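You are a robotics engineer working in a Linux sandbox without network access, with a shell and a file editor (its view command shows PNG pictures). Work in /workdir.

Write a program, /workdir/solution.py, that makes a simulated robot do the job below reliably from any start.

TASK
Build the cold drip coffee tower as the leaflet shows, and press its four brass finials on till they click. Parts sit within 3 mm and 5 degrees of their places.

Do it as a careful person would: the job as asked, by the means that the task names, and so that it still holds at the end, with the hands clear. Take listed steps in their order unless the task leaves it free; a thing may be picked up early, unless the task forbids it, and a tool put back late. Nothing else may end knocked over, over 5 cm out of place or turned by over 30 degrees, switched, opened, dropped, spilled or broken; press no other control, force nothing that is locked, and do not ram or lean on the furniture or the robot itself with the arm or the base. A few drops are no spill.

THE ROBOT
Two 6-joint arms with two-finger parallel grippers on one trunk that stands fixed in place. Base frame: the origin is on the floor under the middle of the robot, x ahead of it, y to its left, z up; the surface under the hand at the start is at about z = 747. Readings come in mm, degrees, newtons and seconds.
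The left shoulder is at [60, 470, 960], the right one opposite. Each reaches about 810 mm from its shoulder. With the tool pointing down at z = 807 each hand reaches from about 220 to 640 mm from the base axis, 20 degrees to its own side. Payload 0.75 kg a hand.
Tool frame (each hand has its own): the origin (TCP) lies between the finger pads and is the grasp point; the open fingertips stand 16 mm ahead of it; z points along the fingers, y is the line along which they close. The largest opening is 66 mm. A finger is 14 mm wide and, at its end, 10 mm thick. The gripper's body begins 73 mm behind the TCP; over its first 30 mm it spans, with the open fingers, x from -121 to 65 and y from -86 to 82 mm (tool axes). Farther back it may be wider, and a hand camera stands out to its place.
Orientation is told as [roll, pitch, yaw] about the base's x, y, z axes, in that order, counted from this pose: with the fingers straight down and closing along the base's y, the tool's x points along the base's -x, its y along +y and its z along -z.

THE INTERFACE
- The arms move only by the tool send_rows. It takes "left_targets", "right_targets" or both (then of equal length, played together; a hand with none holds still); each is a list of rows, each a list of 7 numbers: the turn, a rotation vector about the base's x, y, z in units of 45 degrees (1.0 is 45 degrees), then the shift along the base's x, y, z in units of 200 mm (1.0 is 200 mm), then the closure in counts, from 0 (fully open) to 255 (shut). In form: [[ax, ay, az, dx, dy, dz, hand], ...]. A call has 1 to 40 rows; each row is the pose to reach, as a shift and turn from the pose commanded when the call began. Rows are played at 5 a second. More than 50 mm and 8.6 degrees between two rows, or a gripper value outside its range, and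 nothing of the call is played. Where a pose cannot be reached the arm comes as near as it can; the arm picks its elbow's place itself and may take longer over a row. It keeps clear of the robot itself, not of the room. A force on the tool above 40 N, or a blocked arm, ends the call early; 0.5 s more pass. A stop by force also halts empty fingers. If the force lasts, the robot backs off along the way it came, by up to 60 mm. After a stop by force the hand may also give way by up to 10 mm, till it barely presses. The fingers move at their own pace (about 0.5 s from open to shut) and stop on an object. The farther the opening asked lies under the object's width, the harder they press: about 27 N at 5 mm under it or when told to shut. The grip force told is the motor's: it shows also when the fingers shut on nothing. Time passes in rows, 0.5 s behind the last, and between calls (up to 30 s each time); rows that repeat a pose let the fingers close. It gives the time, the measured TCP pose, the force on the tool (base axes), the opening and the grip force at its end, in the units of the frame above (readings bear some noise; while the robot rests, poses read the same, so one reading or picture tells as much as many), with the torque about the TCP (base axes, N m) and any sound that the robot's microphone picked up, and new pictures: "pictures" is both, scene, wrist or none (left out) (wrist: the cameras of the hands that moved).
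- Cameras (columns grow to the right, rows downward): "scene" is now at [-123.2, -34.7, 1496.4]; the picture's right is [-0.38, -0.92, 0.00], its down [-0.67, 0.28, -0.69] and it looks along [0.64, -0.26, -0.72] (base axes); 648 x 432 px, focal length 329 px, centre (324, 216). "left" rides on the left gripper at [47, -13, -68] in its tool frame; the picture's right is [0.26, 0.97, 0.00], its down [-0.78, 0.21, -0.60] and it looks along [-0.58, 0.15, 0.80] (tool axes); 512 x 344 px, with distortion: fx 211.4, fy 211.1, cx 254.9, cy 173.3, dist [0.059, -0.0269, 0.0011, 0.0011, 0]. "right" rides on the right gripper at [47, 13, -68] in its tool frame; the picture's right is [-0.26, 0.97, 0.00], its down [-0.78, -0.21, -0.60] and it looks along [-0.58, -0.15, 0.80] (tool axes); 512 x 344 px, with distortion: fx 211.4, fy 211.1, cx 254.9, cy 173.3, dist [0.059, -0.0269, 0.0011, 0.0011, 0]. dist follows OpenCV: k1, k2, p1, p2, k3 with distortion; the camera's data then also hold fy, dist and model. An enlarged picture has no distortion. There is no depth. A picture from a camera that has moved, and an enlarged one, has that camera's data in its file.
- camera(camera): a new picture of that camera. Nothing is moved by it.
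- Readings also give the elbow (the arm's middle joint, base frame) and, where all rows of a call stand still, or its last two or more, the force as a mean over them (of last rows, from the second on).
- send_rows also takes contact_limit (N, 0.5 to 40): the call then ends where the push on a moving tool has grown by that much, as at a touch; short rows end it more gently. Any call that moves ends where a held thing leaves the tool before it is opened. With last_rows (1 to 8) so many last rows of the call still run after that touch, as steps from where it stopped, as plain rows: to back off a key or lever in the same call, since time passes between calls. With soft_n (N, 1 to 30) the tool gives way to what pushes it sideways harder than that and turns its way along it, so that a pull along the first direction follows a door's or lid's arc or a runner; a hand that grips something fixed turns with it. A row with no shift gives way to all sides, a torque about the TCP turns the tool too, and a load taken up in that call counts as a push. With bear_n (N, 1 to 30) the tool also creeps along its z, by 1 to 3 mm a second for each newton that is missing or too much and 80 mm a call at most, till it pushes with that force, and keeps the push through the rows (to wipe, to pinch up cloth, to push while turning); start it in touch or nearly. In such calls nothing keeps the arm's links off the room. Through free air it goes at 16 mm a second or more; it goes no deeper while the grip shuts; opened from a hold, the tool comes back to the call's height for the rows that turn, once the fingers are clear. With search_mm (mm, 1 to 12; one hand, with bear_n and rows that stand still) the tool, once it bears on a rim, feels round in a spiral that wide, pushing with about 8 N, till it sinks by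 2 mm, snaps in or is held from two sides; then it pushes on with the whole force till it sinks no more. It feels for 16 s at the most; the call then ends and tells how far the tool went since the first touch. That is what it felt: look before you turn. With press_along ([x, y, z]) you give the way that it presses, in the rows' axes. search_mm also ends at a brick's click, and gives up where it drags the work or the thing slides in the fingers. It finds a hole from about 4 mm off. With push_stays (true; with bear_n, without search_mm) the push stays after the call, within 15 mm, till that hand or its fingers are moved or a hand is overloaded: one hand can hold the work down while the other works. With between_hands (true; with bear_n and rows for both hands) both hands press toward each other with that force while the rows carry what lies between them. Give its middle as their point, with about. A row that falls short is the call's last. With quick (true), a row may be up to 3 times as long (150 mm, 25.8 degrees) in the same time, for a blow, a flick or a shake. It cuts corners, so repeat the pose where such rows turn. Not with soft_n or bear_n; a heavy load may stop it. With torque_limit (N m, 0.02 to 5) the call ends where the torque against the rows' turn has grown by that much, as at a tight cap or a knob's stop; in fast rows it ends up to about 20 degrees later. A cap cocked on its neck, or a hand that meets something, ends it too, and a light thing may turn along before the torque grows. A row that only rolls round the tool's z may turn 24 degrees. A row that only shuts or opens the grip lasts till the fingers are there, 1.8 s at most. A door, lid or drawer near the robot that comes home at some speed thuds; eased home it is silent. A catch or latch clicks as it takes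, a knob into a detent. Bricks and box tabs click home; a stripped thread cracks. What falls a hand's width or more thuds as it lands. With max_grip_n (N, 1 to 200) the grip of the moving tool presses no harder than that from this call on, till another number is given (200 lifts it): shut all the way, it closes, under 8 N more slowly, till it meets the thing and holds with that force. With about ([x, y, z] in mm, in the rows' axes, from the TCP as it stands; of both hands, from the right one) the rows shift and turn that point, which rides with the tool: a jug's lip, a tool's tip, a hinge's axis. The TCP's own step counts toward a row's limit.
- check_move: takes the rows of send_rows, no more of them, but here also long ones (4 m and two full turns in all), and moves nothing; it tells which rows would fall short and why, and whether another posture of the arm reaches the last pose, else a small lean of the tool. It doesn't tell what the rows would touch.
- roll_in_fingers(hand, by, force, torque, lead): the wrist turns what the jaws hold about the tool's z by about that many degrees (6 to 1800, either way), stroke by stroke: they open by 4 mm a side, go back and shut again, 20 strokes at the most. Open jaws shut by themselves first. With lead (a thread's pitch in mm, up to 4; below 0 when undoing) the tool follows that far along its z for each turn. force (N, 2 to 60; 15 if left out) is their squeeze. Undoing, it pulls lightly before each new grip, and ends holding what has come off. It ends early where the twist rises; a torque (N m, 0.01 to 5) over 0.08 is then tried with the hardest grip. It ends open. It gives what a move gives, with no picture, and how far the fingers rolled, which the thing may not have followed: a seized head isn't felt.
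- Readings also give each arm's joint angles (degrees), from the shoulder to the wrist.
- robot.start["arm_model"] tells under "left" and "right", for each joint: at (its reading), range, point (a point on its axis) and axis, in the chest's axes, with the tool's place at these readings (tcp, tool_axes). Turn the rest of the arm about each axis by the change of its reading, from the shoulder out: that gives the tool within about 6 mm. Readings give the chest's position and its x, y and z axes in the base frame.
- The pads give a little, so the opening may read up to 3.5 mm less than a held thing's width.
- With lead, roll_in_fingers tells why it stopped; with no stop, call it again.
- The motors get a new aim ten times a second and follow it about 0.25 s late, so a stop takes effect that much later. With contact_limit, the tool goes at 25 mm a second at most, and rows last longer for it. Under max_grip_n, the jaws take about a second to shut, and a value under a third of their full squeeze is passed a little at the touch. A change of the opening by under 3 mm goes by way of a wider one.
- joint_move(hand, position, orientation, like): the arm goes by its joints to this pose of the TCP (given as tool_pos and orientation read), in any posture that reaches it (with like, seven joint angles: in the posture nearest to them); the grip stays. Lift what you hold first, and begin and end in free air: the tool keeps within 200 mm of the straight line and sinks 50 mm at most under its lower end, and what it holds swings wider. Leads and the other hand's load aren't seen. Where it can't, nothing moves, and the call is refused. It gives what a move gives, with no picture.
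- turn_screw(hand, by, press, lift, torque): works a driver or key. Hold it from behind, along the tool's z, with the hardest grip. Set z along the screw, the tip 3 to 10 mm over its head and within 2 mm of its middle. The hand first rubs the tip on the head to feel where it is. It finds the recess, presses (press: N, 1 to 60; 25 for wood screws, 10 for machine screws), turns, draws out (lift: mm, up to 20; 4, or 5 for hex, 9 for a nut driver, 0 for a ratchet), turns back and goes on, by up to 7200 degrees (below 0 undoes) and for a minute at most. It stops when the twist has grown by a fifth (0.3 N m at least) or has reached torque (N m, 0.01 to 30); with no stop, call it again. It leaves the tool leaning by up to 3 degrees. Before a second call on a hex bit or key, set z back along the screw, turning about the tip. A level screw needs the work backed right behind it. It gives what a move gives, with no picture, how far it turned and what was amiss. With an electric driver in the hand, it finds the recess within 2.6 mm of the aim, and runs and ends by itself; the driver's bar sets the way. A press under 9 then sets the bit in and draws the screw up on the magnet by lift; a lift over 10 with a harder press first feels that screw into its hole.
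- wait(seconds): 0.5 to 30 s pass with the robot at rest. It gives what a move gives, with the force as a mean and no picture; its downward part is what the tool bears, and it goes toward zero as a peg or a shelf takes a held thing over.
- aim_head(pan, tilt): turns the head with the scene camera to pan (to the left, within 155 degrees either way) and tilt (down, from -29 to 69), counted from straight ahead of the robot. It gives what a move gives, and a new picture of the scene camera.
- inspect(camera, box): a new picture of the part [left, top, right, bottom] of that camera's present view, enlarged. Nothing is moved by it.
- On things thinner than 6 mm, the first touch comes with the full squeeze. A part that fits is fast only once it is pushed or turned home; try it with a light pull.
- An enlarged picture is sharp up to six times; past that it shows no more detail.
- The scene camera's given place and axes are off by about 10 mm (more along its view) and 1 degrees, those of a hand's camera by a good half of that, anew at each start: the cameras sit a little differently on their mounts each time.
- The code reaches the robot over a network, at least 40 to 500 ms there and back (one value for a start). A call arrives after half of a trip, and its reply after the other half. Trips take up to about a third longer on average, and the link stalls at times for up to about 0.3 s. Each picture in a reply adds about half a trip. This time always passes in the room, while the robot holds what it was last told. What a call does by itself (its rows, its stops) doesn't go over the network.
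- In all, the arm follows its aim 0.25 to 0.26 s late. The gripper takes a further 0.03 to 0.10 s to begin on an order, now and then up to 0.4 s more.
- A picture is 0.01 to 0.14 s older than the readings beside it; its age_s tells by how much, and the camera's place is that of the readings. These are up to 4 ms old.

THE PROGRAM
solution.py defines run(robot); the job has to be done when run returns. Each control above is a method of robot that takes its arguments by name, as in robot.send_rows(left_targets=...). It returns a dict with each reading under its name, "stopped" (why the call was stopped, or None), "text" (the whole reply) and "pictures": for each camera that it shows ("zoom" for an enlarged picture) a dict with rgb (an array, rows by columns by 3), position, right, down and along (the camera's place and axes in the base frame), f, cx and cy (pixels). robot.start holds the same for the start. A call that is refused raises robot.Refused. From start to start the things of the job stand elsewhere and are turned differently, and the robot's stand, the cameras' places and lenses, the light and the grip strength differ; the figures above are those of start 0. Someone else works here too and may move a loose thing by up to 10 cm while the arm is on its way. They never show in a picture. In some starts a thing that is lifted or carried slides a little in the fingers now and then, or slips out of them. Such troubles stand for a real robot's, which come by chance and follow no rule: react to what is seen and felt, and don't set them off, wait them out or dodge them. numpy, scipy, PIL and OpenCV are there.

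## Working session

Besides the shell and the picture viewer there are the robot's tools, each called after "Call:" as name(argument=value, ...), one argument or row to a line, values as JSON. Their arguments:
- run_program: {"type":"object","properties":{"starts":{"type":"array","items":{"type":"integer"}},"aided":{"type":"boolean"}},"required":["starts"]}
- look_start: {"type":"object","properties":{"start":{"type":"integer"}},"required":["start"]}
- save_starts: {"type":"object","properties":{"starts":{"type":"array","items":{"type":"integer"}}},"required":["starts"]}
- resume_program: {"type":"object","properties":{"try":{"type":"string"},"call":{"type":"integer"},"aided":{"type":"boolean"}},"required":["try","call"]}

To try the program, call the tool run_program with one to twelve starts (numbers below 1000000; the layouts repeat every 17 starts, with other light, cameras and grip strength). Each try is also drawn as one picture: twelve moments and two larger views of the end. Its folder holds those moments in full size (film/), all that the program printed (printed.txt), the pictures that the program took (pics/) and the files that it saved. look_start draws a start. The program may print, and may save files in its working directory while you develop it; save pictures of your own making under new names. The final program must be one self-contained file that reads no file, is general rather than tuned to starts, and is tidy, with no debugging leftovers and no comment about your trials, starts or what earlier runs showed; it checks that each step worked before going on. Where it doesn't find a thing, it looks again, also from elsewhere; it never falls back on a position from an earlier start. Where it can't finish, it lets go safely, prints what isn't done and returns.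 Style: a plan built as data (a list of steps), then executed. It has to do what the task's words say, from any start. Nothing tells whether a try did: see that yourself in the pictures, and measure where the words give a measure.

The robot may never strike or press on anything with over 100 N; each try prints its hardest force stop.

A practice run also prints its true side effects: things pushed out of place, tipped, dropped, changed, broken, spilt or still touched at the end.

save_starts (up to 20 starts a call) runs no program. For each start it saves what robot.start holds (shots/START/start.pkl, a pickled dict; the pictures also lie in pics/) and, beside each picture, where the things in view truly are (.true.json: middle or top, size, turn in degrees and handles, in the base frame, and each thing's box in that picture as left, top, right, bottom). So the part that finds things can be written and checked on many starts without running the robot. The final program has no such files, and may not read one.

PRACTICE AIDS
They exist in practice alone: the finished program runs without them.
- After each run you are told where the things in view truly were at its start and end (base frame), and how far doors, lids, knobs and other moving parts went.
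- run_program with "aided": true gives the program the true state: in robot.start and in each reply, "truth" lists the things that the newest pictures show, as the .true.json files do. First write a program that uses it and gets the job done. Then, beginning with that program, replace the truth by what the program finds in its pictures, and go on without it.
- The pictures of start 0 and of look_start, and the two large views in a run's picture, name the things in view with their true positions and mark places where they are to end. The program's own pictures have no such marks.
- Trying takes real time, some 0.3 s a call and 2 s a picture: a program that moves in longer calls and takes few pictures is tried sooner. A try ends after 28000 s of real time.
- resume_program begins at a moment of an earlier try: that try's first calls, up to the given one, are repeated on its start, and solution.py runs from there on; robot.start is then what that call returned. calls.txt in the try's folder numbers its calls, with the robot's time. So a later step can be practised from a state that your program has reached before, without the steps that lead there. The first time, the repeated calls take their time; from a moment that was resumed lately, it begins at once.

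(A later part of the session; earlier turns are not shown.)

View /workdir/pics/a.png

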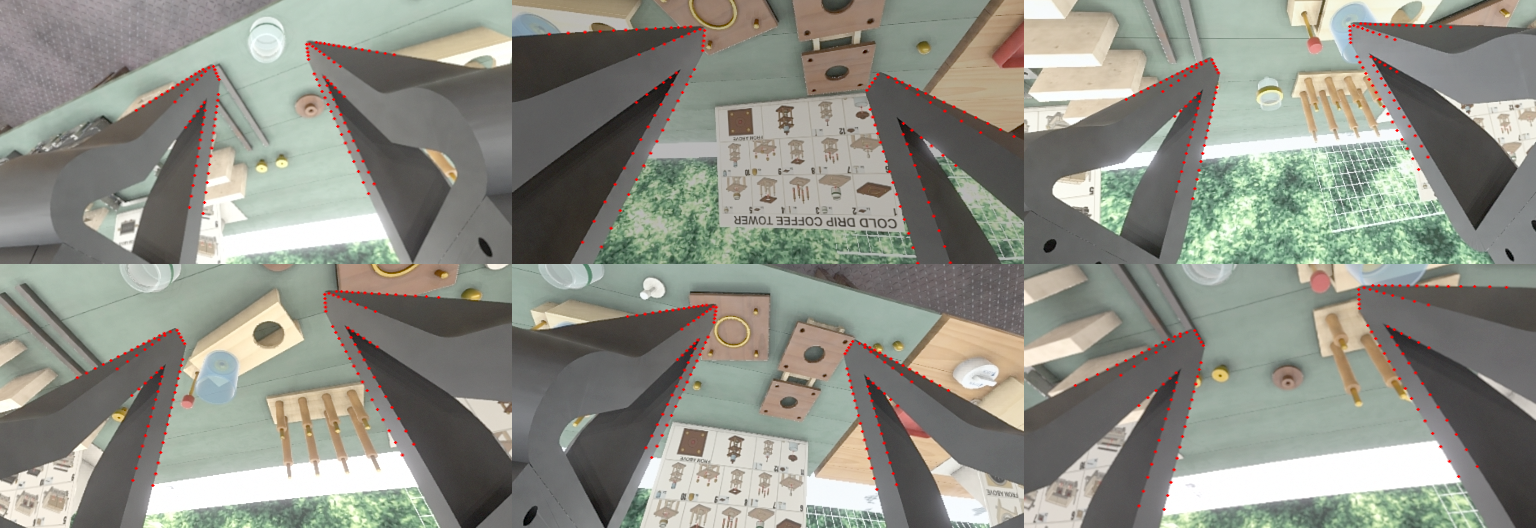

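```bash
cd /workdir; ls; ls exp runs; cat exp/base.py exp/kin.py
```

```text
exp
mont.py
pics
runs
shots
solution.py
start0
exp:
base.py
e1.py
e2.py
e3.py
e4.py
e5.py
kin.py
vis.py

runs:
002_start0
003_start0
004_start0
005_start0
006_start0
007_start0
008_start0
008_start1
008_start4
import numpy as np, cv2, pickle, time, os
from scipy.spatial.transform import Rotation as Rot
np.set_printoptions(precision=2, suppress=True, linewidth=160)
R0=np.diag([-1.,1,-1])
SH={'left':np.array([60,470,960.]),'right':np.array([60,-470,960.])}
def rv(v): return Rot.from_rotvec(np.radians(v)).as_matrix()
def vr(R): return np.degrees(Rot.from_matrix(R).as_rotvec())
def ori(o): return Rot.from_euler('xyz',o,degrees=True).as_matrix()@R0
def att(az,tilt,roll=0): return rv([0,0,az])@rv([0,-tilt,0])@R0@rv([0,0,roll])
def azim(h,p): return np.degrees(np.arctan2(p[1]-SH[h][1],p[0]-SH[h][0]))
class B:
    def __init__(s,robot):
        s.r=robot; s.last=robot.start; s.grip={'left':0,'right':0}; s.log=[]
    def pose(s,h): return np.array(s.last[h+'_tool_pos']),ori(s.last[h+'_orientation'])
    def rel(s,h,dp,dr=(0,0,0),n=None,hold=0,**k):
        dp=np.array(dp,float); dr=np.array(dr,float)
        if n is None: n=int(max(1,np.ceil(np.linalg.norm(dp)/35),np.ceil(np.linalg.norm(dr)/7)))
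        rows=[list(dr*f/45)+list(dp*f/200)+[s.grip[h]] for f in list(np.arange(1,n+1)/n)+[1]*hold]
        s.last=s.r.send_rows(**{h+'_targets':[[float(x) for x in r] for r in rows]},**k)
        s.log.append(('rel',h,dp,dr,s.last))
        if s.last['stopped']: print('STOP',s.last['stopped'])
        return s.last
    def go(s,h,p,R=None,**k):
        p0,Rc=s.pose(h)
        if R is None: R=Rc
        return s.rel(h,np.array(p)-p0,vr(R@Rc.T),**k)
    def err(s,h,p,R):
        p0,Rc=s.pose(h); return p0-p, vr(Rc@R.T)
    def zoom(s,c,box):
        r=s.r.inspect(camera=c,box=[int(b) for b in box]); s.log.append(('zoom',c,box,r)); return r
    def cam(s,c):
        r=s.r.camera(camera=c); s.log.append(('cam',c,r)); return r
    def save(s): pickle.dump(s.log,open('log.pkl','wb'))
SIGN={'left':np.array([-1,1,1,-1,1,-1.]),'right':np.ones(6)}
def rx(a): return rv([a,0,0])
def ry(a): return rv([0,a,0])
def rz(a): return rv([0,0,a])
CT=ry(-90)@R0
UP=np.array([59.55,0,300.]); FORE=300.; HAND=199.7
def fk(h,q):
    R1=rz(q[0]); R2=R1@ry(q[1]); e=SH[h]+R2@UP
    R3=R2@ry(q[2]-90); w=e+R3[:,0]*FORE
    R6=R3@rx(q[3])@ry(q[4])@rx(q[5])
    return w+R6[:,0]*HAND, R6@CT, e
def jq(h,r): return np.array(r[h+'_joint angles'])[[0,1,3,4,5,6]]*SIGN[h]
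def ik(h,p,R):
    w=p-R[:,2]*HAND-SH[h]; q0=np.degrees(np.arctan2(w[1],w[0])); r=np.hypot(w[0],w[1]); d=np.linalg.norm(w); L=np.linalg.norm(UP)
    a=np.degrees(np.arccos((L*L+d*d-FORE**2)/(2*L*d))); b=np.degrees(np.arccos((L*L+FORE**2-d*d)/(2*L*FORE)))
    off=np.degrees(np.arctan2(UP[0],UP[2]))
    q1=90-np.degrees(np.arctan2(w[2],r))-a-off; q2=180-b+off
    M=(rz(q0)@ry(q1+q2-90)).T@R@CT.T
    q4=np.degrees(np.arccos(np.clip(M[0,0],-1,1))); q3=np.degrees(np.arctan2(M[1,0],-M[2,0])); q5=np.degrees(np.arctan2(M[0,1],M[0,2]))
    if abs(q3)>90: q3-=180*np.sign(q3); q5-=180*np.sign(q5); q4=-q4
    return np.array([q0,q1,q2,q3,q4,q5])
class J(B):
    def __init__(s,robot):
        B.__init__(s,robot); s.cmd={h:(s.pose(h)[0],R0.copy()) for h in SH}
    def q(s,h): return ik(h,*s.pose(h))
    def to(s,h,p,R,n=None,hold=0,**k):
        p0,Rc=s.cmd[h]; r=s.rel(h,np.array(p)-p0,vr(R@Rc.T),n=n,hold=hold,**k); s.cmd[h]=(np.array(p,float),R); s.log[-1]=('to',h,s.cmd[h],r); return r
    def toq(s,h,q,**k): return s.to(h,*fk(h,q)[:2],**k)
    def aim(s,h,p,tilt,roll=0,**k): return s.to(h,p,att(azim(h,p),tilt,roll),**k)
    def look(s,c,P,size):
        r=s.cam(c); d=r['pictures'][c]; v=np.array(P)-d['position']; z=v@d['along']
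        u=np.array([v@d['right'],v@d['down']])/z*d['f']+[d['cx'],d['cy']]; w=size/z*d['f']/2
        H,W=d['rgb'].shape[:2]; w=min(w,H/2-1,W/3-1); u=np.clip(u,[w*1.5,w],[W-w*1.5,H-w])
        return s.zoom(c,[u[0]-w*1.5,u[1]-w,u[0]+w*1.5,u[1]+w])
```

```bash
cd /workdir; cat exp/vis.py; cat exp/e5.py; ls -la /tmp/*.py /tmp/*.pkl; nproc; free -m; which gcc cc g++ clang; python3 -c "import numba" ; python3 --version
```

```text
class View:
    def __init__(s,d):
        s.rgb=d['rgb']; s.C=np.array(d['position'],float)
        R=np.array([d['right'],d['down'],d['along']],float); u,_,v=np.linalg.svd(R); s.R=u@v
        s.f=np.array([d['f'],d.get('fy',d['f'])]); s.c=np.array([d['cx'],d['cy']])-0.5; s.dist=d.get('dist')
        s.size=np.array(s.rgb.shape[1::-1])
        a=cv2.GaussianBlur(s.rgb.astype(np.float32),(0,0),0.7); L=np.log(a+20)*60
        m=L.mean(2); s.img=np.dstack([m,(L[...,0]-L[...,1])*1.5,(L[...,1]-L[...,2])*1.2])
    def px(s,X,C=None,R=None):
        v=(X-(s.C if C is None else C))@(s.R if R is None else R).T
        u=v[...,:2]/np.maximum(v[...,2:],1e-3)
        if s.dist is not None:
            k1,k2,p1,p2,k3=s.dist; u=np.clip(u,-1.6,1.6); x,y=u[...,0],u[...,1]; r=x*x+y*y; k=1+k1*r+k2*r*r
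            u=np.stack([x*k+2*p1*x*y+p2*(r+2*x*x),y*k+p1*(r+2*y*y)+2*p2*x*y],-1)
        return u*s.f+s.c
    def edges(s,u,n,reach):
        t=np.arange(-reach-1,reach+1.01,0.5); tan=n[:,::-1]*[1,-1]; prof=0
        for k in (-1,0,1):
            g=(u[:,None]+tan[:,None]*k+n[:,None]*t[None,:,None]).astype(np.float32)
            prof=prof+cv2.remap(s.img,g[...,0],g[...,1],cv2.INTER_LINEAR,borderMode=cv2.BORDER_REPLICATE)/3
        g=np.linalg.norm(prof[:,2:]-prof[:,:-2],axis=2); t=t[1:-1]
        pk=(g[:,1:-1]>=g[:,2:])&(g[:,1:-1]>g[:,:-2])
        sc=pk*np.minimum(g[:,1:-1],8+0.2*g[:,1:-1])*np.exp(-0.5*(t[1:-1]/(0.6*reach))**2)
        i=sc.argmax(1)+1; k=np.arange(len(u)); a,b,c=g[k,i-1],g[k,i],g[k,i+1]
        off=t[i]+0.25*(a-c)/np.minimum(a-2*b+c,-1e-6)
        return off, np.where(sc.max(1)>0,np.clip((b-1)/4,0,1),0)
    def shift(s,u,n,reach):
        if not hasattr(s,'gx'):
            a=cv2.GaussianBlur(s.img,(0,0),1.0); s.gx=cv2.Sobel(a,-1,1,0)/8; s.gy=cv2.Sobel(a,-1,0,1)/8
        d=np.arange(-reach,reach+1,1 if reach<20 else 2); sc=np.zeros((len(d),len(d)))
        for p,m in zip(np.round(u).astype(int),n):
            ix=np.ix_(np.clip(p[1]+d,0,s.size[1]-1),np.clip(p[0]+d,0,s.size[0]-1))
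            gx,gy=s.gx[ix],s.gy[ix]
            sc+=np.clip(np.linalg.norm(gx*m[0]+gy*m[1],axis=2)-np.linalg.norm(gx*m[1]-gy*m[0],axis=2),-1,4)
        i,j=np.unravel_index(sc.argmax(),sc.shape); return np.array([d[j],d[i]]),sc.max()/len(u)
def rim(c,r,z,n1,n2,at=(0,0),N=24,both=False):
    a=np.arange(N)*2*np.pi/N; e=np.stack([np.cos(a),np.sin(a),0*a],1); P=e*r+[at[0],at[1],z]; v=c-P; v/=np.linalg.norm(v,axis=1)[:,None]
    f=[(v*(e*n[0]+[0,0,n[1]])).sum(1)>0.08 for n in (n1,n2)]
    return P,np.stack([-e[:,1],e[:,0],0*a],1),(f[0]&f[1]) if both else (f[0]|f[1])
def side(c,r0,z0,r1,z1,at=(0,0),N=5):
    d=c[:2]-at; rho=np.hypot(*d); k=(r0+(r1-r0)/(z1-z0)*(c[2]-z0))/rho; ok=abs(k)<1; w=np.arccos(np.clip(k,-1,1)); t=(np.arange(N)+.5)/N; P=[];T=[]
    for a in np.arctan2(d[1],d[0])+np.array([w,-w]):
        e=np.array([np.cos(a),np.sin(a),0]); A=e*r0+[at[0],at[1],z0]; Bq=e*r1+[at[0],at[1],z1]
        P.append(A+t[:,None]*(Bq-A)); T.append(np.tile((Bq-A)/np.linalg.norm(Bq-A),(N,1)))
    return np.vstack(P),np.vstack(T),np.full(2*N,ok)
def square(c,h,z,face,N=12):
    P=[];T=[];V=[]
    for e in np.array([[1,0,0],[0,1,0],[-1,0,0],[0,-1,0.]]):
        t=np.array([-e[1],e[0],0]); p=e*h+[0,0,z]+np.linspace(-.92,.92,N)[:,None]*h*t
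        P.append(p);T.append(np.tile(t,(N,1))); front=(c-p)@e>0; V.append({'all':front|~front,'front':front,'back':~front}[face])
    return np.vstack(P),np.vstack(T),np.concatenate(V)
def cat(L): return tuple(np.concatenate(x) for x in zip(*L))
OUT,UPN,DN,IN=(1,0),(0,1),(0,-1),(-1,0)
def corners(h): return [(h,h),(-h,h),(-h,-h),(h,-h)]
def pin(c,g,z0,z1,at=(0,0)):
    return [side(c,g['pr'],z0+1,g['pr'],z1-1.5,at,4),rim(c,g['pr'],z0,OUT,OUT,at,12)]+[farrim(c,g['pr']-g['pc'],z1,at,12)]
def farrim(c,r,z,at=(0,0),N=24):
    P,T,V=rim(c,r,z,OUT,OUT,at,N); return P,T,~V
def m_base(c,g):
    L=[square(c,g['bw'],g['bz'],'back'),square(c,g['bw2'],0,'front'),rim(c,g['ro'],g['rz'],UPN,UPN,N=40),rim(c,g['ri'],g['rz'],UPN,UPN,N=40),rim(c,g['ro'],g['bz2'],OUT,OUT,N=40)]
    for at in corners(g['ps']): L+=pin(c,g,g['bz2'],g['pz'],at)
    return cat(L)
def m_plate(c,g):
    L=[square(c,g['w'],10,'all'),square(c,g['w'],0,'front'),rim(c,g['ho'],10,UPN,UPN,N=32),rim(c,g['hi'],10-(g['ho']-g['hi']),IN,IN,N=32)]
    for at in corners(g['ps']): L+=[rim(c,g['so'],10,UPN,UPN,at,12),rim(c,g['si'],10-(g['so']-g['si']),IN,IN,at,12)]
    return cat(L)
def m_pillar(k):
    def f(c,g):
        H=g[k]; T=g[k+'t']
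        return cat([side(c,g['sr'],3,g['sr'],H-14,N=8),side(c,g['cr'],H-6,g['cr'],H-1,N=2),rim(c,g['sr'],0,OUT,OUT),rim(c,g['cr'],H,OUT,OUT)]+pin(c,g,H,T))
    return f
def m_carafe(c,g): return cat([rim(c,g['k_r'],g['k_z0'],OUT,OUT,N=40),rim(c,g['k_r'],g['k_z1'],OUT,OUT,N=40),rim(c,g['k_b'],0.5,OUT,OUT,N=40),side(c,g['k_b'],3,g['k_b'],28),rim(c,g['k_t'],g['k_h'],UPN,UPN,N=40)])
def m_chamber(c,g): return cat([rim(c,g['c_r'],g['c_z0'],OUT,OUT,N=40),rim(c,g['c_r'],g['c_z1'],OUT,UPN,N=40),side(c,g['c_r'],g['c_z0'],g['c_r'],g['c_z1'],N=3),rim(c,g['c_b'],g['c_h'],UPN,UPN,N=40),side(c,g['c_b'],g['c_z1']+8,g['c_b'],g['c_h']),rim(c,g['c_b'],g['c_z'],OUT,OUT,N=40),side(c,g['c_b'],g['c_z'],g['c_b'],g['c_z']+10,N=3),side(c,g['c_s'],0,g['c_s'],5,N=2)])
def m_filter(c,g): return cat([rim(c,g['f_r'],0,OUT,OUT,N=32),rim(c,g['f_r'],g['f_z'],OUT,UPN,N=32),side(c,g['f_k'],g['f_z1'],g['f_k'],g['f_h']-1),rim(c,g['f_k'],g['f_z1'],OUT,OUT),farrim(c,g['f_k']-.5,g['f_h']),side(c,g['f_s'],8,g['f_s'],25)])
def m_jar(c,g): return cat([rim(c,g['j_r'],g['j_h'],UPN,UPN,N=40),rim(c,g['j_r'],g['j_z'],OUT,OUT,N=40),side(c,g['j_r'],g['j_z'],g['j_r'],g['j_h'],N=10)])
def m_lid(c,g): return cat([rim(c,g['l_r'],g['l_z0'],OUT,OUT,N=40),rim(c,g['l_r'],g['l_z1'],OUT,UPN,N=40),rim(c,g['l_k'],g['l_h'],OUT,UPN),rim(c,g['l_k'],g['l_z1'],OUT,OUT),side(c,g['l_k'],g['l_z1'],g['l_k'],g['l_h']),rim(c,g['l_o'],g['l_h'],UPN,UPN,N=12)])
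def m_needle(c,g): return cat([rim(c,g['n_r'],g['n_z'],OUT,OUT),farrim(c,g['n_r']-.5,g['n_h']),side(c,g['n_r'],g['n_z'],g['n_r'],g['n_h']-1),side(c,g['n_s'],48,g['n_s'],g['n_z']-12,N=10)])
def m_finial(c,g):
    r=g['i_r']; z=g['i_z']; h=g['i_h']-z; A=np.radians([0,20,40,60,80])
    return cat([rim(c,r,0,OUT,OUT),side(c,r,1,r,z)]+[side(c,r*np.cos(a),z+h*np.sin(a),r*np.cos(b),z+h*np.sin(b),N=2) for a,b in zip(A,A[1:])])
G=dict(pr=4,pc=.5,bw=73,bz=19,bw2=75,bz2=20,ro=35,ri=31,rz=24,ps=50,pz=36,w=63,ho=24,hi=22.5,so=6.5,si=5,sr=8.5,cr=9.5,L=110,Lt=132,S=68,St=85,
 k_r=29,k_z0=32,k_z1=40,k_b=28.5,k_t=23,k_h=65,c_r=28,c_z0=42,c_z1=52,c_b=21,c_h=74,c_z=14,c_s=5,f_r=18,f_z=4,f_k=6,f_z1=33,f_h=47,f_s=2.5,j_r=29,j_h=92,j_z=22,l_r=29,l_z0=6,l_z1=12,l_k=11,l_h=26,l_o=5,n_r=8,n_z=115,n_h=129,n_s=2.5,i_r=9.5,i_z=13,i_h=22)
def world(o,C,g,C0=None):
    m,p,yaw=o; R=rz(yaw); P,T,V=m((C-p)@R,g); return P@R.T+p,T@R.T,V
def prj(v,P,T,V):
    u=v.px(P); t=v.px(P+T*0.2)-u; n=t[:,::-1]*[1,-1]/(np.linalg.norm(t,axis=1)[:,None]+1e-9)
    return u,n,V&(u>3).all(1)&(u<v.size-4).all(1)&((P-v.C)@v.R[2]>10)
def turn_by(v,u,d):
    a=np.append((u-v.c)/v.f,1); b=np.append((u+d-v.c)/v.f,1); w=np.cross(a,b)/np.linalg.norm(a)/np.linalg.norm(b); v.R=rv(np.degrees(w))@v.R
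def draw(v,objs,g,k=1):
    im=cv2.resize(v.rgb[:,:,::-1],None,fx=k,fy=k,interpolation=cv2.INTER_CUBIC)
    for o in objs:
        u,n,V=prj(v,*world(o,v.C,g))
        for p in u[V]: cv2.circle(im,tuple(int(x) for x in ((p+.5)*k-.5)*16),12,(0,0,255),-1,cv2.LINE_AA,4)
    return im
def gn_cam(v,objs,g,reaches,prior=(20,5)):
    C0,R0_=v.C.copy(),v.R.copy()
    for reach in reaches:
        P,T,V=cat([world(o,v.C,g) for o in objs]); u,n,V=prj(v,P,T,V); P,u,n=P[V],u[V],n[V]
        if len(P)<8: return 0
        off,w=v.edges(u,n,reach); tg=u+n*off[:,None]
        for it in range(3):
            f=lambda x:((v.px(P,v.C+x[:3],v.R@rv(x[3:]).T)-tg)*n).sum(1)
            r=f(np.zeros(6)); Jm=np.stack([(f(e*1e-3)-r)/1e-3 for e in np.eye(6)],1); W=w/(1+(r/(reach*.3))**2)
            pr=np.repeat(1/np.array(prior)**2,3)*reach; x0=np.r_[v.C-C0,vr(v.R.T@R0_)]
            x=-np.linalg.solve(Jm.T@(Jm*W[:,None])+np.diag(pr),Jm.T@(W*r)+pr*x0); v.C=v.C+x[:3]; v.R=v.R@rv(x[3:]).T
    return (w*np.exp(-r*r/2)).mean()
def register(v,objs,g,reach=70,tries=10,seed=0):
    rg=np.random.default_rng(seed); C,R=v.C,v.R; best=(-1,)
    for k in range(tries):
        v.C=C+rg.normal(size=3)*7*(k>0); v.R=R@rv(rg.normal(size=3)*2*(k>0))
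        u,n,V=prj(v,*cat([world(o,v.C,g) for o in objs])); 
        if V.sum()<5: continue
        i=np.flatnonzero(V)[::max(1,V.sum()//120)]; d,sc=v.shift(u[i],n[i],reach); turn_by(v,u[V].mean(0),d)
        s=gn_cam(v,objs,g,[12,8,8,5,5,3,3])
        if s>best[0]: best=(s,v.C,v.R)
    v.C,v.R=best[1:]; return best[0]
def run(robot):
    b=J(robot); t0=time.time()
    park={'left':[230,480,1030],'right':[230,-520,1030]}
    for h in SH: b.to(h,b.cmd[h][0]+[0,0,40],R0); b.aim(h,park[h],0)
    r=robot.aim_head(pan=-6,tilt=48); b.log.append(('head',r)); d=r['pictures']['scene']
    for x in (370,620):
        for y in (330,90,-150,-390):
            v=np.array([x,y,780.])-d['position']; u=np.array([v@d['right'],v@d['down']])/(v@d['along'])*d['f']+[d['cx'],d['cy']]
            w=d['f']*0.2; b.zoom('scene',[u[0]-w*1.5,u[1]-w,u[0]+w*1.5,u[1]+w])
    rg=np.random.default_rng(int(d['f']))
    for h,sg in (('right',-1),('left',1)):
        for g in (255,170,85,0):
            b.grip[h]=g; b.to(h,*b.cmd[h],hold=3,pictures='wrist')
        n=0; P=[]
        while len(P)<36:
            p=np.array([rg.uniform(250,520),sg*rg.uniform(-60,400),rg.uniform(950,1060)]); t=rg.uniform(0,55)
            R=att(azim(h,p)+rg.uniform(-25,25)*(t>10),t,rg.uniform(-12,12) if t>10 else rg.uniform(-80,80))
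            w=p-R[:,2]*HAND-SH[h]
            if np.linalg.norm(w)>595 or np.hypot(*w[:2])<150: continue
            q=ik(h,p,R)
            if q[4]<20 or q[4]>110 or abs(q[3])>60: continue
            a=R@[-.58,0,.8]; c=p+R@[47,0,-68]; a=a*[1,1,0]+[0,0,min(a[2],-.6)]; hitp=c+a*(780-c[2])/a[2]
            if not(350<hitp[0]<700 and -350<hitp[1]<250): continue
            P.append((q,p,R))
        q=b.q(h)
        while P:
            q,p,R=P.pop(int(np.argmin([np.linalg.norm(e[0]-q) for e in P])))
            b.to(h,p,R,hold=2,pictures='wrist')
        b.aim(h,park[h],0)
    print(time.time()-t0); b.save()
-rw-r--r-- 1 agent agent    33504 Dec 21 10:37 /tmp/D4.pkl
-rw-r--r-- 1 agent agent 15865714 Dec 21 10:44 /tmp/fing.pkl
-rw-r--r-- 1 agent agent     3155 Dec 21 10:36 /tmp/geo.pkl
-rw-r--r-- 1 agent agent     3120 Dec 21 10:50 /tmp/mount.pkl
-rw-r--r-- 1 agent agent     4156 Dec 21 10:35 /tmp/poses.pkl
-rw-r--r-- 1 agent agent     3608 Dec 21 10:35 /tmp/poses2.pkl
-rw-r--r-- 1 agent agent      196 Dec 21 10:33 /tmp/sx.pkl
-rw-r--r-- 1 agent agent     1683 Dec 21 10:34 /tmp/t.py
-rw-r--r-- 1 agent agent     1360 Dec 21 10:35 /tmp/t2.py
-rw-r--r-- 1 agent agent     2502 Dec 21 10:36 /tmp/t3.py
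-rw-r--r-- 1 agent agent      769 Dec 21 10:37 /tmp/t4.py
-rw-r--r-- 1 agent agent     1236 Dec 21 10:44 /tmp/t5.py
-rw-r--r-- 1 agent agent     3735 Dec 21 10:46 /tmp/t6.py
-rw-r--r-- 1 agent agent     3185 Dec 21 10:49 /tmp/t7.py
2
               total        used        free      shared  buff/cache   available
Mem:            3991         275        3730          13         205        3716
Swap:              0           0           0
Python 3.13.15which: no gcc in (/usr/local/sbin:/usr/local/bin:/usr/sbin:/usr/bin:/sbin:/bin)
which: no cc in (/usr/local/sbin:/usr/local/bin:/usr/sbin:/usr/bin:/sbin:/bin)
which: no g++ in (/usr/local/sbin:/usr/local/bin:/usr/sbin:/usr/bin:/sbin:/bin)
which: no clang in (/usr/local/sbin:/usr/local/bin:/usr/sbin:/usr/bin:/sbin:/bin)
Traceback (most recent call last):
  File "<string>", line 1, in <module>
    import numba
ModuleNotFoundError: No module named 'numba'
```

```bash
cd /workdir; cat /tmp/t7.py; cat /tmp/t6.py | head -50; python3 -c "
import pickle
g=pickle.load(open('/tmp/geo.pkl','rb'));print(g[0] if isinstance(g,(tuple,list)) else g)
L=pickle.load(open('runs/008_start0/log.pkl','rb'))
print(len(L)); r=L[20][-1]; print(r.keys()); print(r['text'])
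"; cat shots/0/pics/000_scene.true.json | head -c 1500
```

```text
src=open('/tmp/t6.py').read(); exec(src.split('v=VS[12]')[0].replace("print([ (v.g","([ (v.g"))
for s in range(17):
    if s in (0,1,4): continue
    r=pickle.load(open(f'shots/{s}/start.pkl','rb'))
    for h in ('left','right'):
        v=View(r['pictures'][h]); p=A(r[h+'_tool_pos']); R=ori(r[h+'_orientation']); v.C=(v.C-p)@R; v.R=v.R@R; v.w=r[h+'_grip_width']; v.g=(s,h); VS.append(v)
GR=sorted(set(v.g for v in VS)); f=A([4.97,-27.25,-1.42,-2.56,-16.94,12.9,1.1,15.54,2.9,6.03,0.14]); M={g:np.zeros(6) for g in GR}
G0=np.stack(np.meshgrid(np.arange(-10,10.1,.7),np.arange(-10,10.1,.7),np.arange(-20,20.1,1.)),-1).reshape(-1,3)
for g in GR:
    vs=[v for v in VS if v.g==g and v.w>60]; v=vs[0]; grid=G0@v.R+[-3,0,-2]
    P,T=pts(f,v.w); u0=v.px(P); d=v.px(P+T*.2)-u0; n=d[:,::-1]*[1,-1]/np.linalg.norm(d,axis=1)[:,None]
    ed=np.tile(np.repeat(range(6),[e[2] for e in ED]),2); keep=np.isin(ed,[0,1,2,3])
    inner=v.px(np.repeat([[0,-v.w/2-1,8],[0,v.w/2+1,8]],len(P)//2,0)); n*=np.sign(((u0-inner)*n).sum(1))[:,None]*np.where(ed==2,-1,1)[:,None]
    P,n=P[keep][::2],n[keep][::2]; sc=0
    u=np.clip(np.round(v.px(P[None]-grid[:,None])).astype(int),0,v.size-1)
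    for v in vs:
        a=cv2.GaussianBlur(v.img[...,0],(0,0),1.3); gx=cv2.Sobel(a,-1,1,0)/8; gy=cv2.Sobel(a,-1,0,1)/8
        sc=sc+np.clip(gx[u[...,1],u[...,0]]*n[:,0]+gy[u[...,1],u[...,0]]*n[:,1],-1,4).mean(1)/len(vs)
    M[g][:3]=grid[sc.argmax()]; print(round(sc.max(),1),end=' ')
for reach in (5,3,2,2):
    O=[]
    for v in VS:
        m=M[v.g]; C=v.C+m[:3]; R=v.R@rv(m[3:]).T; P,T=pts(f,v.w); u=v.px(P,C,R); d=v.px(P+T*.2,C,R)-u; n=d[:,::-1]*[1,-1]/np.linalg.norm(d,axis=1)[:,None]
        off,w=v.edges(u,n,reach); w*=(u>3).all(1)&(u<v.size-4).all(1)&(v.w>15); O.append((n,u+n*off[:,None],w))
    for it in range(2):
        N=11+6*len(GR); H=np.zeros((N,N)); b=np.zeros(N); rr=[]
        for v,(n,t,w) in zip(VS,O):
            fn=lambda x:((v.px(pts(x[:11],v.w)[0],v.C+x[11:14],v.R@rv(x[14:]).T)-t)*n).sum(1)
            x=np.r_[f,M[v.g]]; r=fn(x); Jm=np.stack([(fn(x+e*1e-3)-r)/1e-3 for e in np.eye(17)],1); W=w/(1+(r/(reach*.3))**2)
            ix=np.r_[0:11,11+6*GR.index(v.g)+np.arange(6)]; H[np.ix_(ix,ix)]+=Jm.T@(Jm*W[:,None]); b[ix]+=Jm.T@(W*r); rr+=list(abs(r[w>0]))
        pr=np.r_[np.full(11,.01),np.tile(1/A([30,30,30,.35,.35,.35])**2,len(GR))]; x0=np.r_[np.zeros(11),np.ravel([M[g] for g in GR])]
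        x=-np.linalg.solve(H+np.diag(pr),b+pr*x0); f=f+x[:11]
        for g,d in zip(GR,x[11:].reshape(-1,6)): M[g]=M[g]+d
print(f,np.median(rr)); m=A(list(M.values())); print(m.mean(0),m.std(0),abs(m).max(0), m[::2].mean(0), m[1::2].mean(0))
for g in GR[:10]: print(g,M[g])
mm=A([VS[[v.g for v in VS].index(g)].R@(M[g][:3]-m.mean(0)[:3]) for g in GR]); print(mm.std(0),abs(mm).max(0))
ims=[]
for v in [VS[i] for i in (1,18,24,33,40,47)]:
    m=M[v.g]; im=(255*(v.rgb[:,:,::-1]/255.)**0.6).astype(np.uint8).copy()
    for p in v.px(pts(f,v.w)[0],v.C+m[:3],v.R@rv(m[3:]).T): cv2.circle(im,tuple(int(x*16) for x in p),14,(0,0,255),-1,cv2.LINE_AA,4)
    ims.append(im[80:])
cv2.imwrite('pics/a.png',np.vstack([np.hstack(ims[:3]),np.hstack(ims[3:])])); pickle.dump((f,M),open('/tmp/mount.pkl','wb'))
for f in ('base','kin','vis'): exec(open(f'exp/{f}.py').read())
from scipy.optimize import least_squares
cv2.setNumThreads(1); A=np.array
D=pickle.load(open('/tmp/fing.pkl','rb')); VS=[View(d) for d in D]
for v,d in zip(VS,D): v.w=d['w']; v.g=d['g']
print([ (v.g,v.C) for v in VS[::5]])
GR=sorted(set(v.g for v in VS))
# params: a, xlow(-45), apex x,z, hole xlow(-45), bend x (z=-25), t0, t1, hole + x (z=-25)
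def verts(f): return {k:(x,y+f[10]+f[9]*(16-z)/61,z) for k,(x,y,z) in dict(T1=(f[0],0,16),T2=(-f[0],0,16),LO=(f[1],0,-45),AP=(f[2],0,f[3]),HL=(f[4],0,-45),BE=(f[5],0,-25),O1=(f[0],f[6],16),O2=(f[5],f[7],-25),HP=(f[8],0,-25)).items()}
ED=[('T1','T2',5),('T2','LO',16),('AP','HL',12),('O1','O2',14),('T1','BE',8),('AP','HP',6)]
def pts(f,w):
    V=verts(f); P=[];T=[]
    for sg in (-1,1):
        for a,b,n in ED:
            a=A(V[a],float)+[0,w/2,0]; b=A(V[b],float)+[0,w/2,0]; a[1]*=sg; b[1]*=sg
            P.append(a+(b-a)*np.linspace(.12,.88,n)[:,None]); T.append(np.tile((b-a)/np.linalg.norm(b-a),(n,1)))
    return np.vstack(P),np.vstack(T)
v=VS[12]
def res(x):
    f=x[6:]; C=v.C+x[:3]; R=v.R@rv(x[3:6]).T; V=verts(f); o=[]
    for sg,L in ((-1,[('T1',(279,217)),('T2',(297,246)),('AP',(274,266))]),(1,[('T1',(497,164)),('T2',(497,191)),('AP',(526,212))])):
        for k,u in L: o+=list(v.px((A(V[k])+[0,33,0])*[1,sg,1],C,R)-A(u)/1.5)
    for sg,a,b,u in [(-1,'T2','LO',(253,504)),(1,'T2','LO',(680,489)),(-1,'AP','HL',(222,504)),(1,'AP','HL',(697,484)),(1,'T1','BE',(663,224)),(1,'O1','O2',(700,175)),(-1,'O1','O2',(130,312)),(-1,'T1','BE',(140,325))]:
        p,q=[v.px((A(V[k])+[0,33,0])*[1,sg,1],C,R) for k in (a,b)]; t=(q-p)/np.linalg.norm(q-p); e=A(u)/1.5-p; o.append(t[0]*e[1]-t[1]*e[0])
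    return np.r_[o,x[:3]/5,x[3:6]/.3,f[6]-1,(f[8]-8),f[10]]
s=least_squares(res,[0,0,0,0,0,0,5,-20,0,0,-12,15,1,12,8,4,0]); print(s.x,s.fun)
f=s.x[6:]; M={g:np.zeros(6) for g in GR}
rg=np.random.default_rng(0)
for g in GR:
    vs=[v for v in VS if v.g==g][1:4]; best=(-1,)
    for v in vs: v.shift(np.zeros((1,2)),np.ones((1,2)),1)
    def sc(c):
        t=0
        for v in vs:
            P,T=pts(f,v.w); u=v.px(P,v.C+c); d=v.px(P+T*.2,v.C+c)-u; n=d[:,::-1]*[1,-1]/np.linalg.norm(d,axis=1)[:,None]; u=np.clip(np.round(u).astype(int),0,v.size-1)
            t+=np.minimum(np.linalg.norm(v.gx[u[:,1],u[:,0]]*n[:,:1]+v.gy[u[:,1],u[:,0]]*n[:,1:],axis=1),4).mean()
        return t
    c=np.zeros(3)
    for sg,N in ((3.5,1500),(1,200),(.3,100)):
        cs=c+rg.normal(size=(N,3))*sg; c=cs[np.argmax([sc(k) for k in cs])]
    M[g][:3]=c; print(g,c,sc(c))
for reach in (6,4,3,2,2):
    O=[]
    for v in VS:
        m=M[v.g]; C=v.C+m[:3]; R=v.R@rv(m[3:]).T; P,T=pts(f,v.w); u=v.px(P,C,R); d=v.px(P+T*.2,C,R)-u; n=d[:,::-1]*[1,-1]/np.linalg.norm(d,axis=1)[:,None]
        off,w=v.edges(u,n,reach); w*=(u>3).all(1)&(u<v.size-4).all(1)&(v.w>15); O.append((n,u+n*off[:,None],w))
    def res(x):
        f=x[:11]; o=[]
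        for v,(n,t,w) in zip(VS,O):
            m=x[11+6*GR.index(v.g):][:6]; o.append(((v.px(pts(f,v.w)[0],v.C+m[:3],v.R@rv(m[3:]).T)-t)*n).sum(1)*w)
{'pr': np.float64(3.6122572294339443), 'pc': np.float64(0.5582641030684087), 'bw': np.float64(74.05037485100476), 'bz': np.float64(19.298970549344485), 'bw2': np.float64(72.30863625837415), 'bz2': np.float64(21.23319605389637), 'ro': np.float64(35.08830988808411), 'ri': np.float64(31.300885101100146), 'rz': np.float64(24.922219195700972), 'ps': np.float64(48.03991702144376), 'pz': np.float64(36.48802337227987), 'w': 63, 'ho': np.float64(22.748813610779997), 'hi': np.float64(22.591061299939383), 'so': np.float64(4.979329472180479), 'si': np.float64(4.5048587948952985), 'sr': np.float64(8.543270646619385), 'cr': np.float64(9.56066483469068), 'L': np.float64(106.65516892887817), 'Lt': 132, 'S': np.float64(66.58330348554772), 'St': 85, 'k_r': np.float64(29.23746706735657), 'k_z0': np.float64(32.98965793286067), 'k_z1': np.float64(42.34273113371004), 'k_b': np.float64(29.105947287090647), 'k_t': np.float64(22.161724167161914), 'k_h': 65, 'c_r': np.float64(28.075993942238085), 'c_z0': np.float64(44.52696396258103), 'c_z1': np.float64(55.87243081515744), 'c_b': np.float64(22.034999980793824), 'c_h': 74, 'c_z': np.float64(18.860197942857262), 'c_s': np.float64(5.1583169295256), 'f_r': np.float64(18.153484709921344), 'f_z': np.float64(4.749877562443864), 'f_k': np.float64(6.3148893446828165), 'f_z1': np.float64(33.29569427214521), 'f_h': 47, 'f_s': np.float64(2.4210617584687815), 'j_r': np.float64(28.947087519066), 'j_h': 92, 'j_z': np.float64(34.144099291583046), 'l_r': np.float64(29.094943657514854), 'l_z0': np.float64(7.055858236202538), 'l_z1': np.float64(13.055299452875602), 'l_k': np.float64(10.912915554568066), 'l_h': 26, 'l_o':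 np.float64(5.165795986287928), 'n_r': np.float64(8.55820177255535), 'n_z': np.float64(94.50087762934082), 'n_h': np.float64(107.60721098883272), 'n_s': np.float64(2.5020207996711004), 'i_r': np.float64(8.687059027699496), 'i_z': np.float64(9.54930746571417), 'i_h': np.float64(20.812042194284395)}
95
dict_keys(['stopped', 'text', 't', 'left_tool_pos', 'left_orientation', 'left_contact_force', 'left_mean force', 'left_ft_torque', 'left_grip_width', 'left_grasp_force', 'left_joint angles', 'left_elbow', 'right_tool_pos', 'right_orientation', 'right_contact_force', 'right_mean force', 'right_ft_torque', 'right_grip_width', 'right_grasp_force', 'right_joint angles', 'right_elbow', "right joints allow a turn about the tool's z of", 'chest position', 'chest axes', 'head pan, tilt', 'truth', 'pictures'])
t: 25.1
left_tool_pos: [228.0, 481.8, 1029.0]
left_orientation: [-0.4, 0.5, 3.4]
left_contact_force: [3.4, 0.2, 0.1]
left_mean force: [3.51, -0.01, -0.04]
left_ft_torque: [0.05, -0.09, -0.01]
left_grip_width: 66.1
left_grasp_force: 0.1
left_joint angles: [-4.5, -36.3, 0.0, 127.9, 0.4, 88.9, -1.2]
left_elbow: [-67.3, 460.6, 1238.8]
right_tool_pos: [363.8, -249.4, 1015.1]
right_orientation: [2.8, -31.8, 32.4]
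right_contact_force: [7.5, 7.1, 2.1]
right_mean force: [7.83, 6.4, 2.07]
right_ft_torque: [-0.12, 0.24, 0.0]
right_grip_width: 65.9
right_grasp_force: 0.1
right_joint angles: [35.3, -14.8, 0.0, 120.4, 1.9, 42.6, 1.0]
right_elbow: [44.3, -481.0, 1262.9]
right joints allow a turn about the tool's z of: [170.0, -170.0]
chest position: [-0.1, 0.0, 960.1]
chest axes: [[1.0, 0.0, 0.0], [0.0, 1.0, 0.0], [0.0, 0.0, 1.0]]
head pan, tilt: [-6.1, 48.0]
{"time_s": 0.0, "things": [{"name": "tower base", "centre": [418.0, -111.0, 765.0], "size": [150.0, 150.0, 36.0], "yaw": 102.0, "tilt": 0, "foot_top_z": [747.0, 783.0], "box": [239, 236, 314, 302]}, {"name": "long pillar", "centre": [614.0, -304.0, 823.0], "size": [19.0, 19.0, 132.0], "yaw": -90.0, "tilt": 0, "foot_top_z": [757.0, 889.0], "box": [311, 168, 318, 203]}, {"name": "short pillar", "centre": [562.0, -305.0, 799.0], "size": [19.0, 19.0, 85.0], "yaw": -90.0, "tilt": 0, "foot_top_z": [757.0, 842.0], "box": [318, 191, 324, 214]}, {"name": "long pillar", "centre": [614.0, -354.0, 823.0], "size": [19.0, 19.0, 132.0], "yaw": -90.0, "tilt": 0, "foot_top_z": [757.0, 889.0], "box": [326, 164, 332, 199]}, {"name": "short pillar", "centre": [562.0, -355.0, 799.0], "size": [19.0, 19.0, 85.0], "yaw": -90.0, "tilt": 0, "foot_top_z": [757.0, 842.0], "box": [333, 187, 339, 209]}, {"name": "long pillar", "centre": [614.0, -404.0, 823.0], "size": [19.0, 19.0, 132.0], "yaw": -90.0, "tilt": 0, "foot_top_z": [757.0, 889.0], "box": [340, 160, 347, 195]}, {"name": "short pillar", "centre": [562.0, -405.0, 799.0], "size": [19.0, 19.0, 85.0], "yaw": -90.0, "tilt": 0, "foot_top_z": [757.0, 842.0], "box": [347, 182, 354, 205]}, {"name": "long pillar", "centre": [615.0, -454.0, 823.0], "size": [19.0, 19.0, 132.0], "yaw": -90.0, "tilt": 0, "foot_top_z":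 [757.0, 889.0], "box": [353, 162, 360, 191]}, {"name": "short pillar", "centre": [563.0, -455.0, 799.0], "size": [19.0, 19.0, 85.0], "yaw": -90
```

View /workdir/start0/pics/000_scene.png

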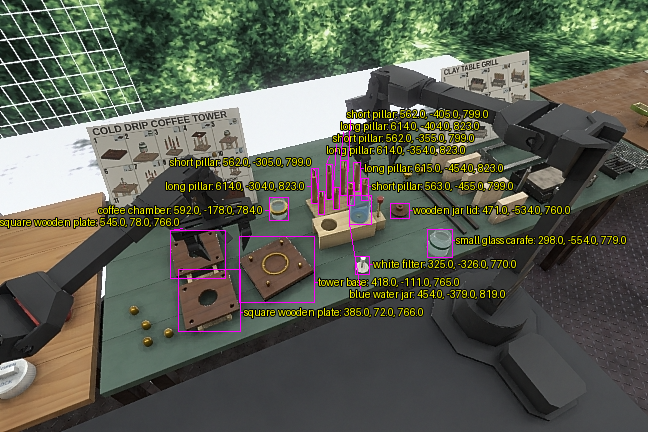

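```bash
cd /workdir; cat > /tmp/a.py <<'E'
import pickle,numpy as np,cv2
L=pickle.load(open('runs/008_start1/log.pkl','rb'))
Z=[e[-1]['pictures']['zoom']['rgb'][:,:,::-1] for e in L if e[0]=='zoom']
print([e[-1]['pictures']['zoom']['f'] for e in L if e[0]=='zoom'])
im=np.vstack([np.hstack(Z[4:7]),np.hstack(Z[:3])]); cv2.imwrite('pics/a.png',im)
W=[e[-1]['pictures'] for e in L if e[0]=='to' and e[-1]['pictures']]
W=[list(p.values())[0]['rgb'][:,:,::-1] for p in W]
cv2.imwrite('pics/b.png',np.vstack([np.hstack([W[i] for i in (8,16,30)]),np.hstack([W[i] for i in (48,58,70)])]))
E
python3 /tmp/a.py
```

```text
[1083.2, 1077.2, 1077.2, 1077.2, 1077.2, 1077.2, 1077.2, 1077.2]
```

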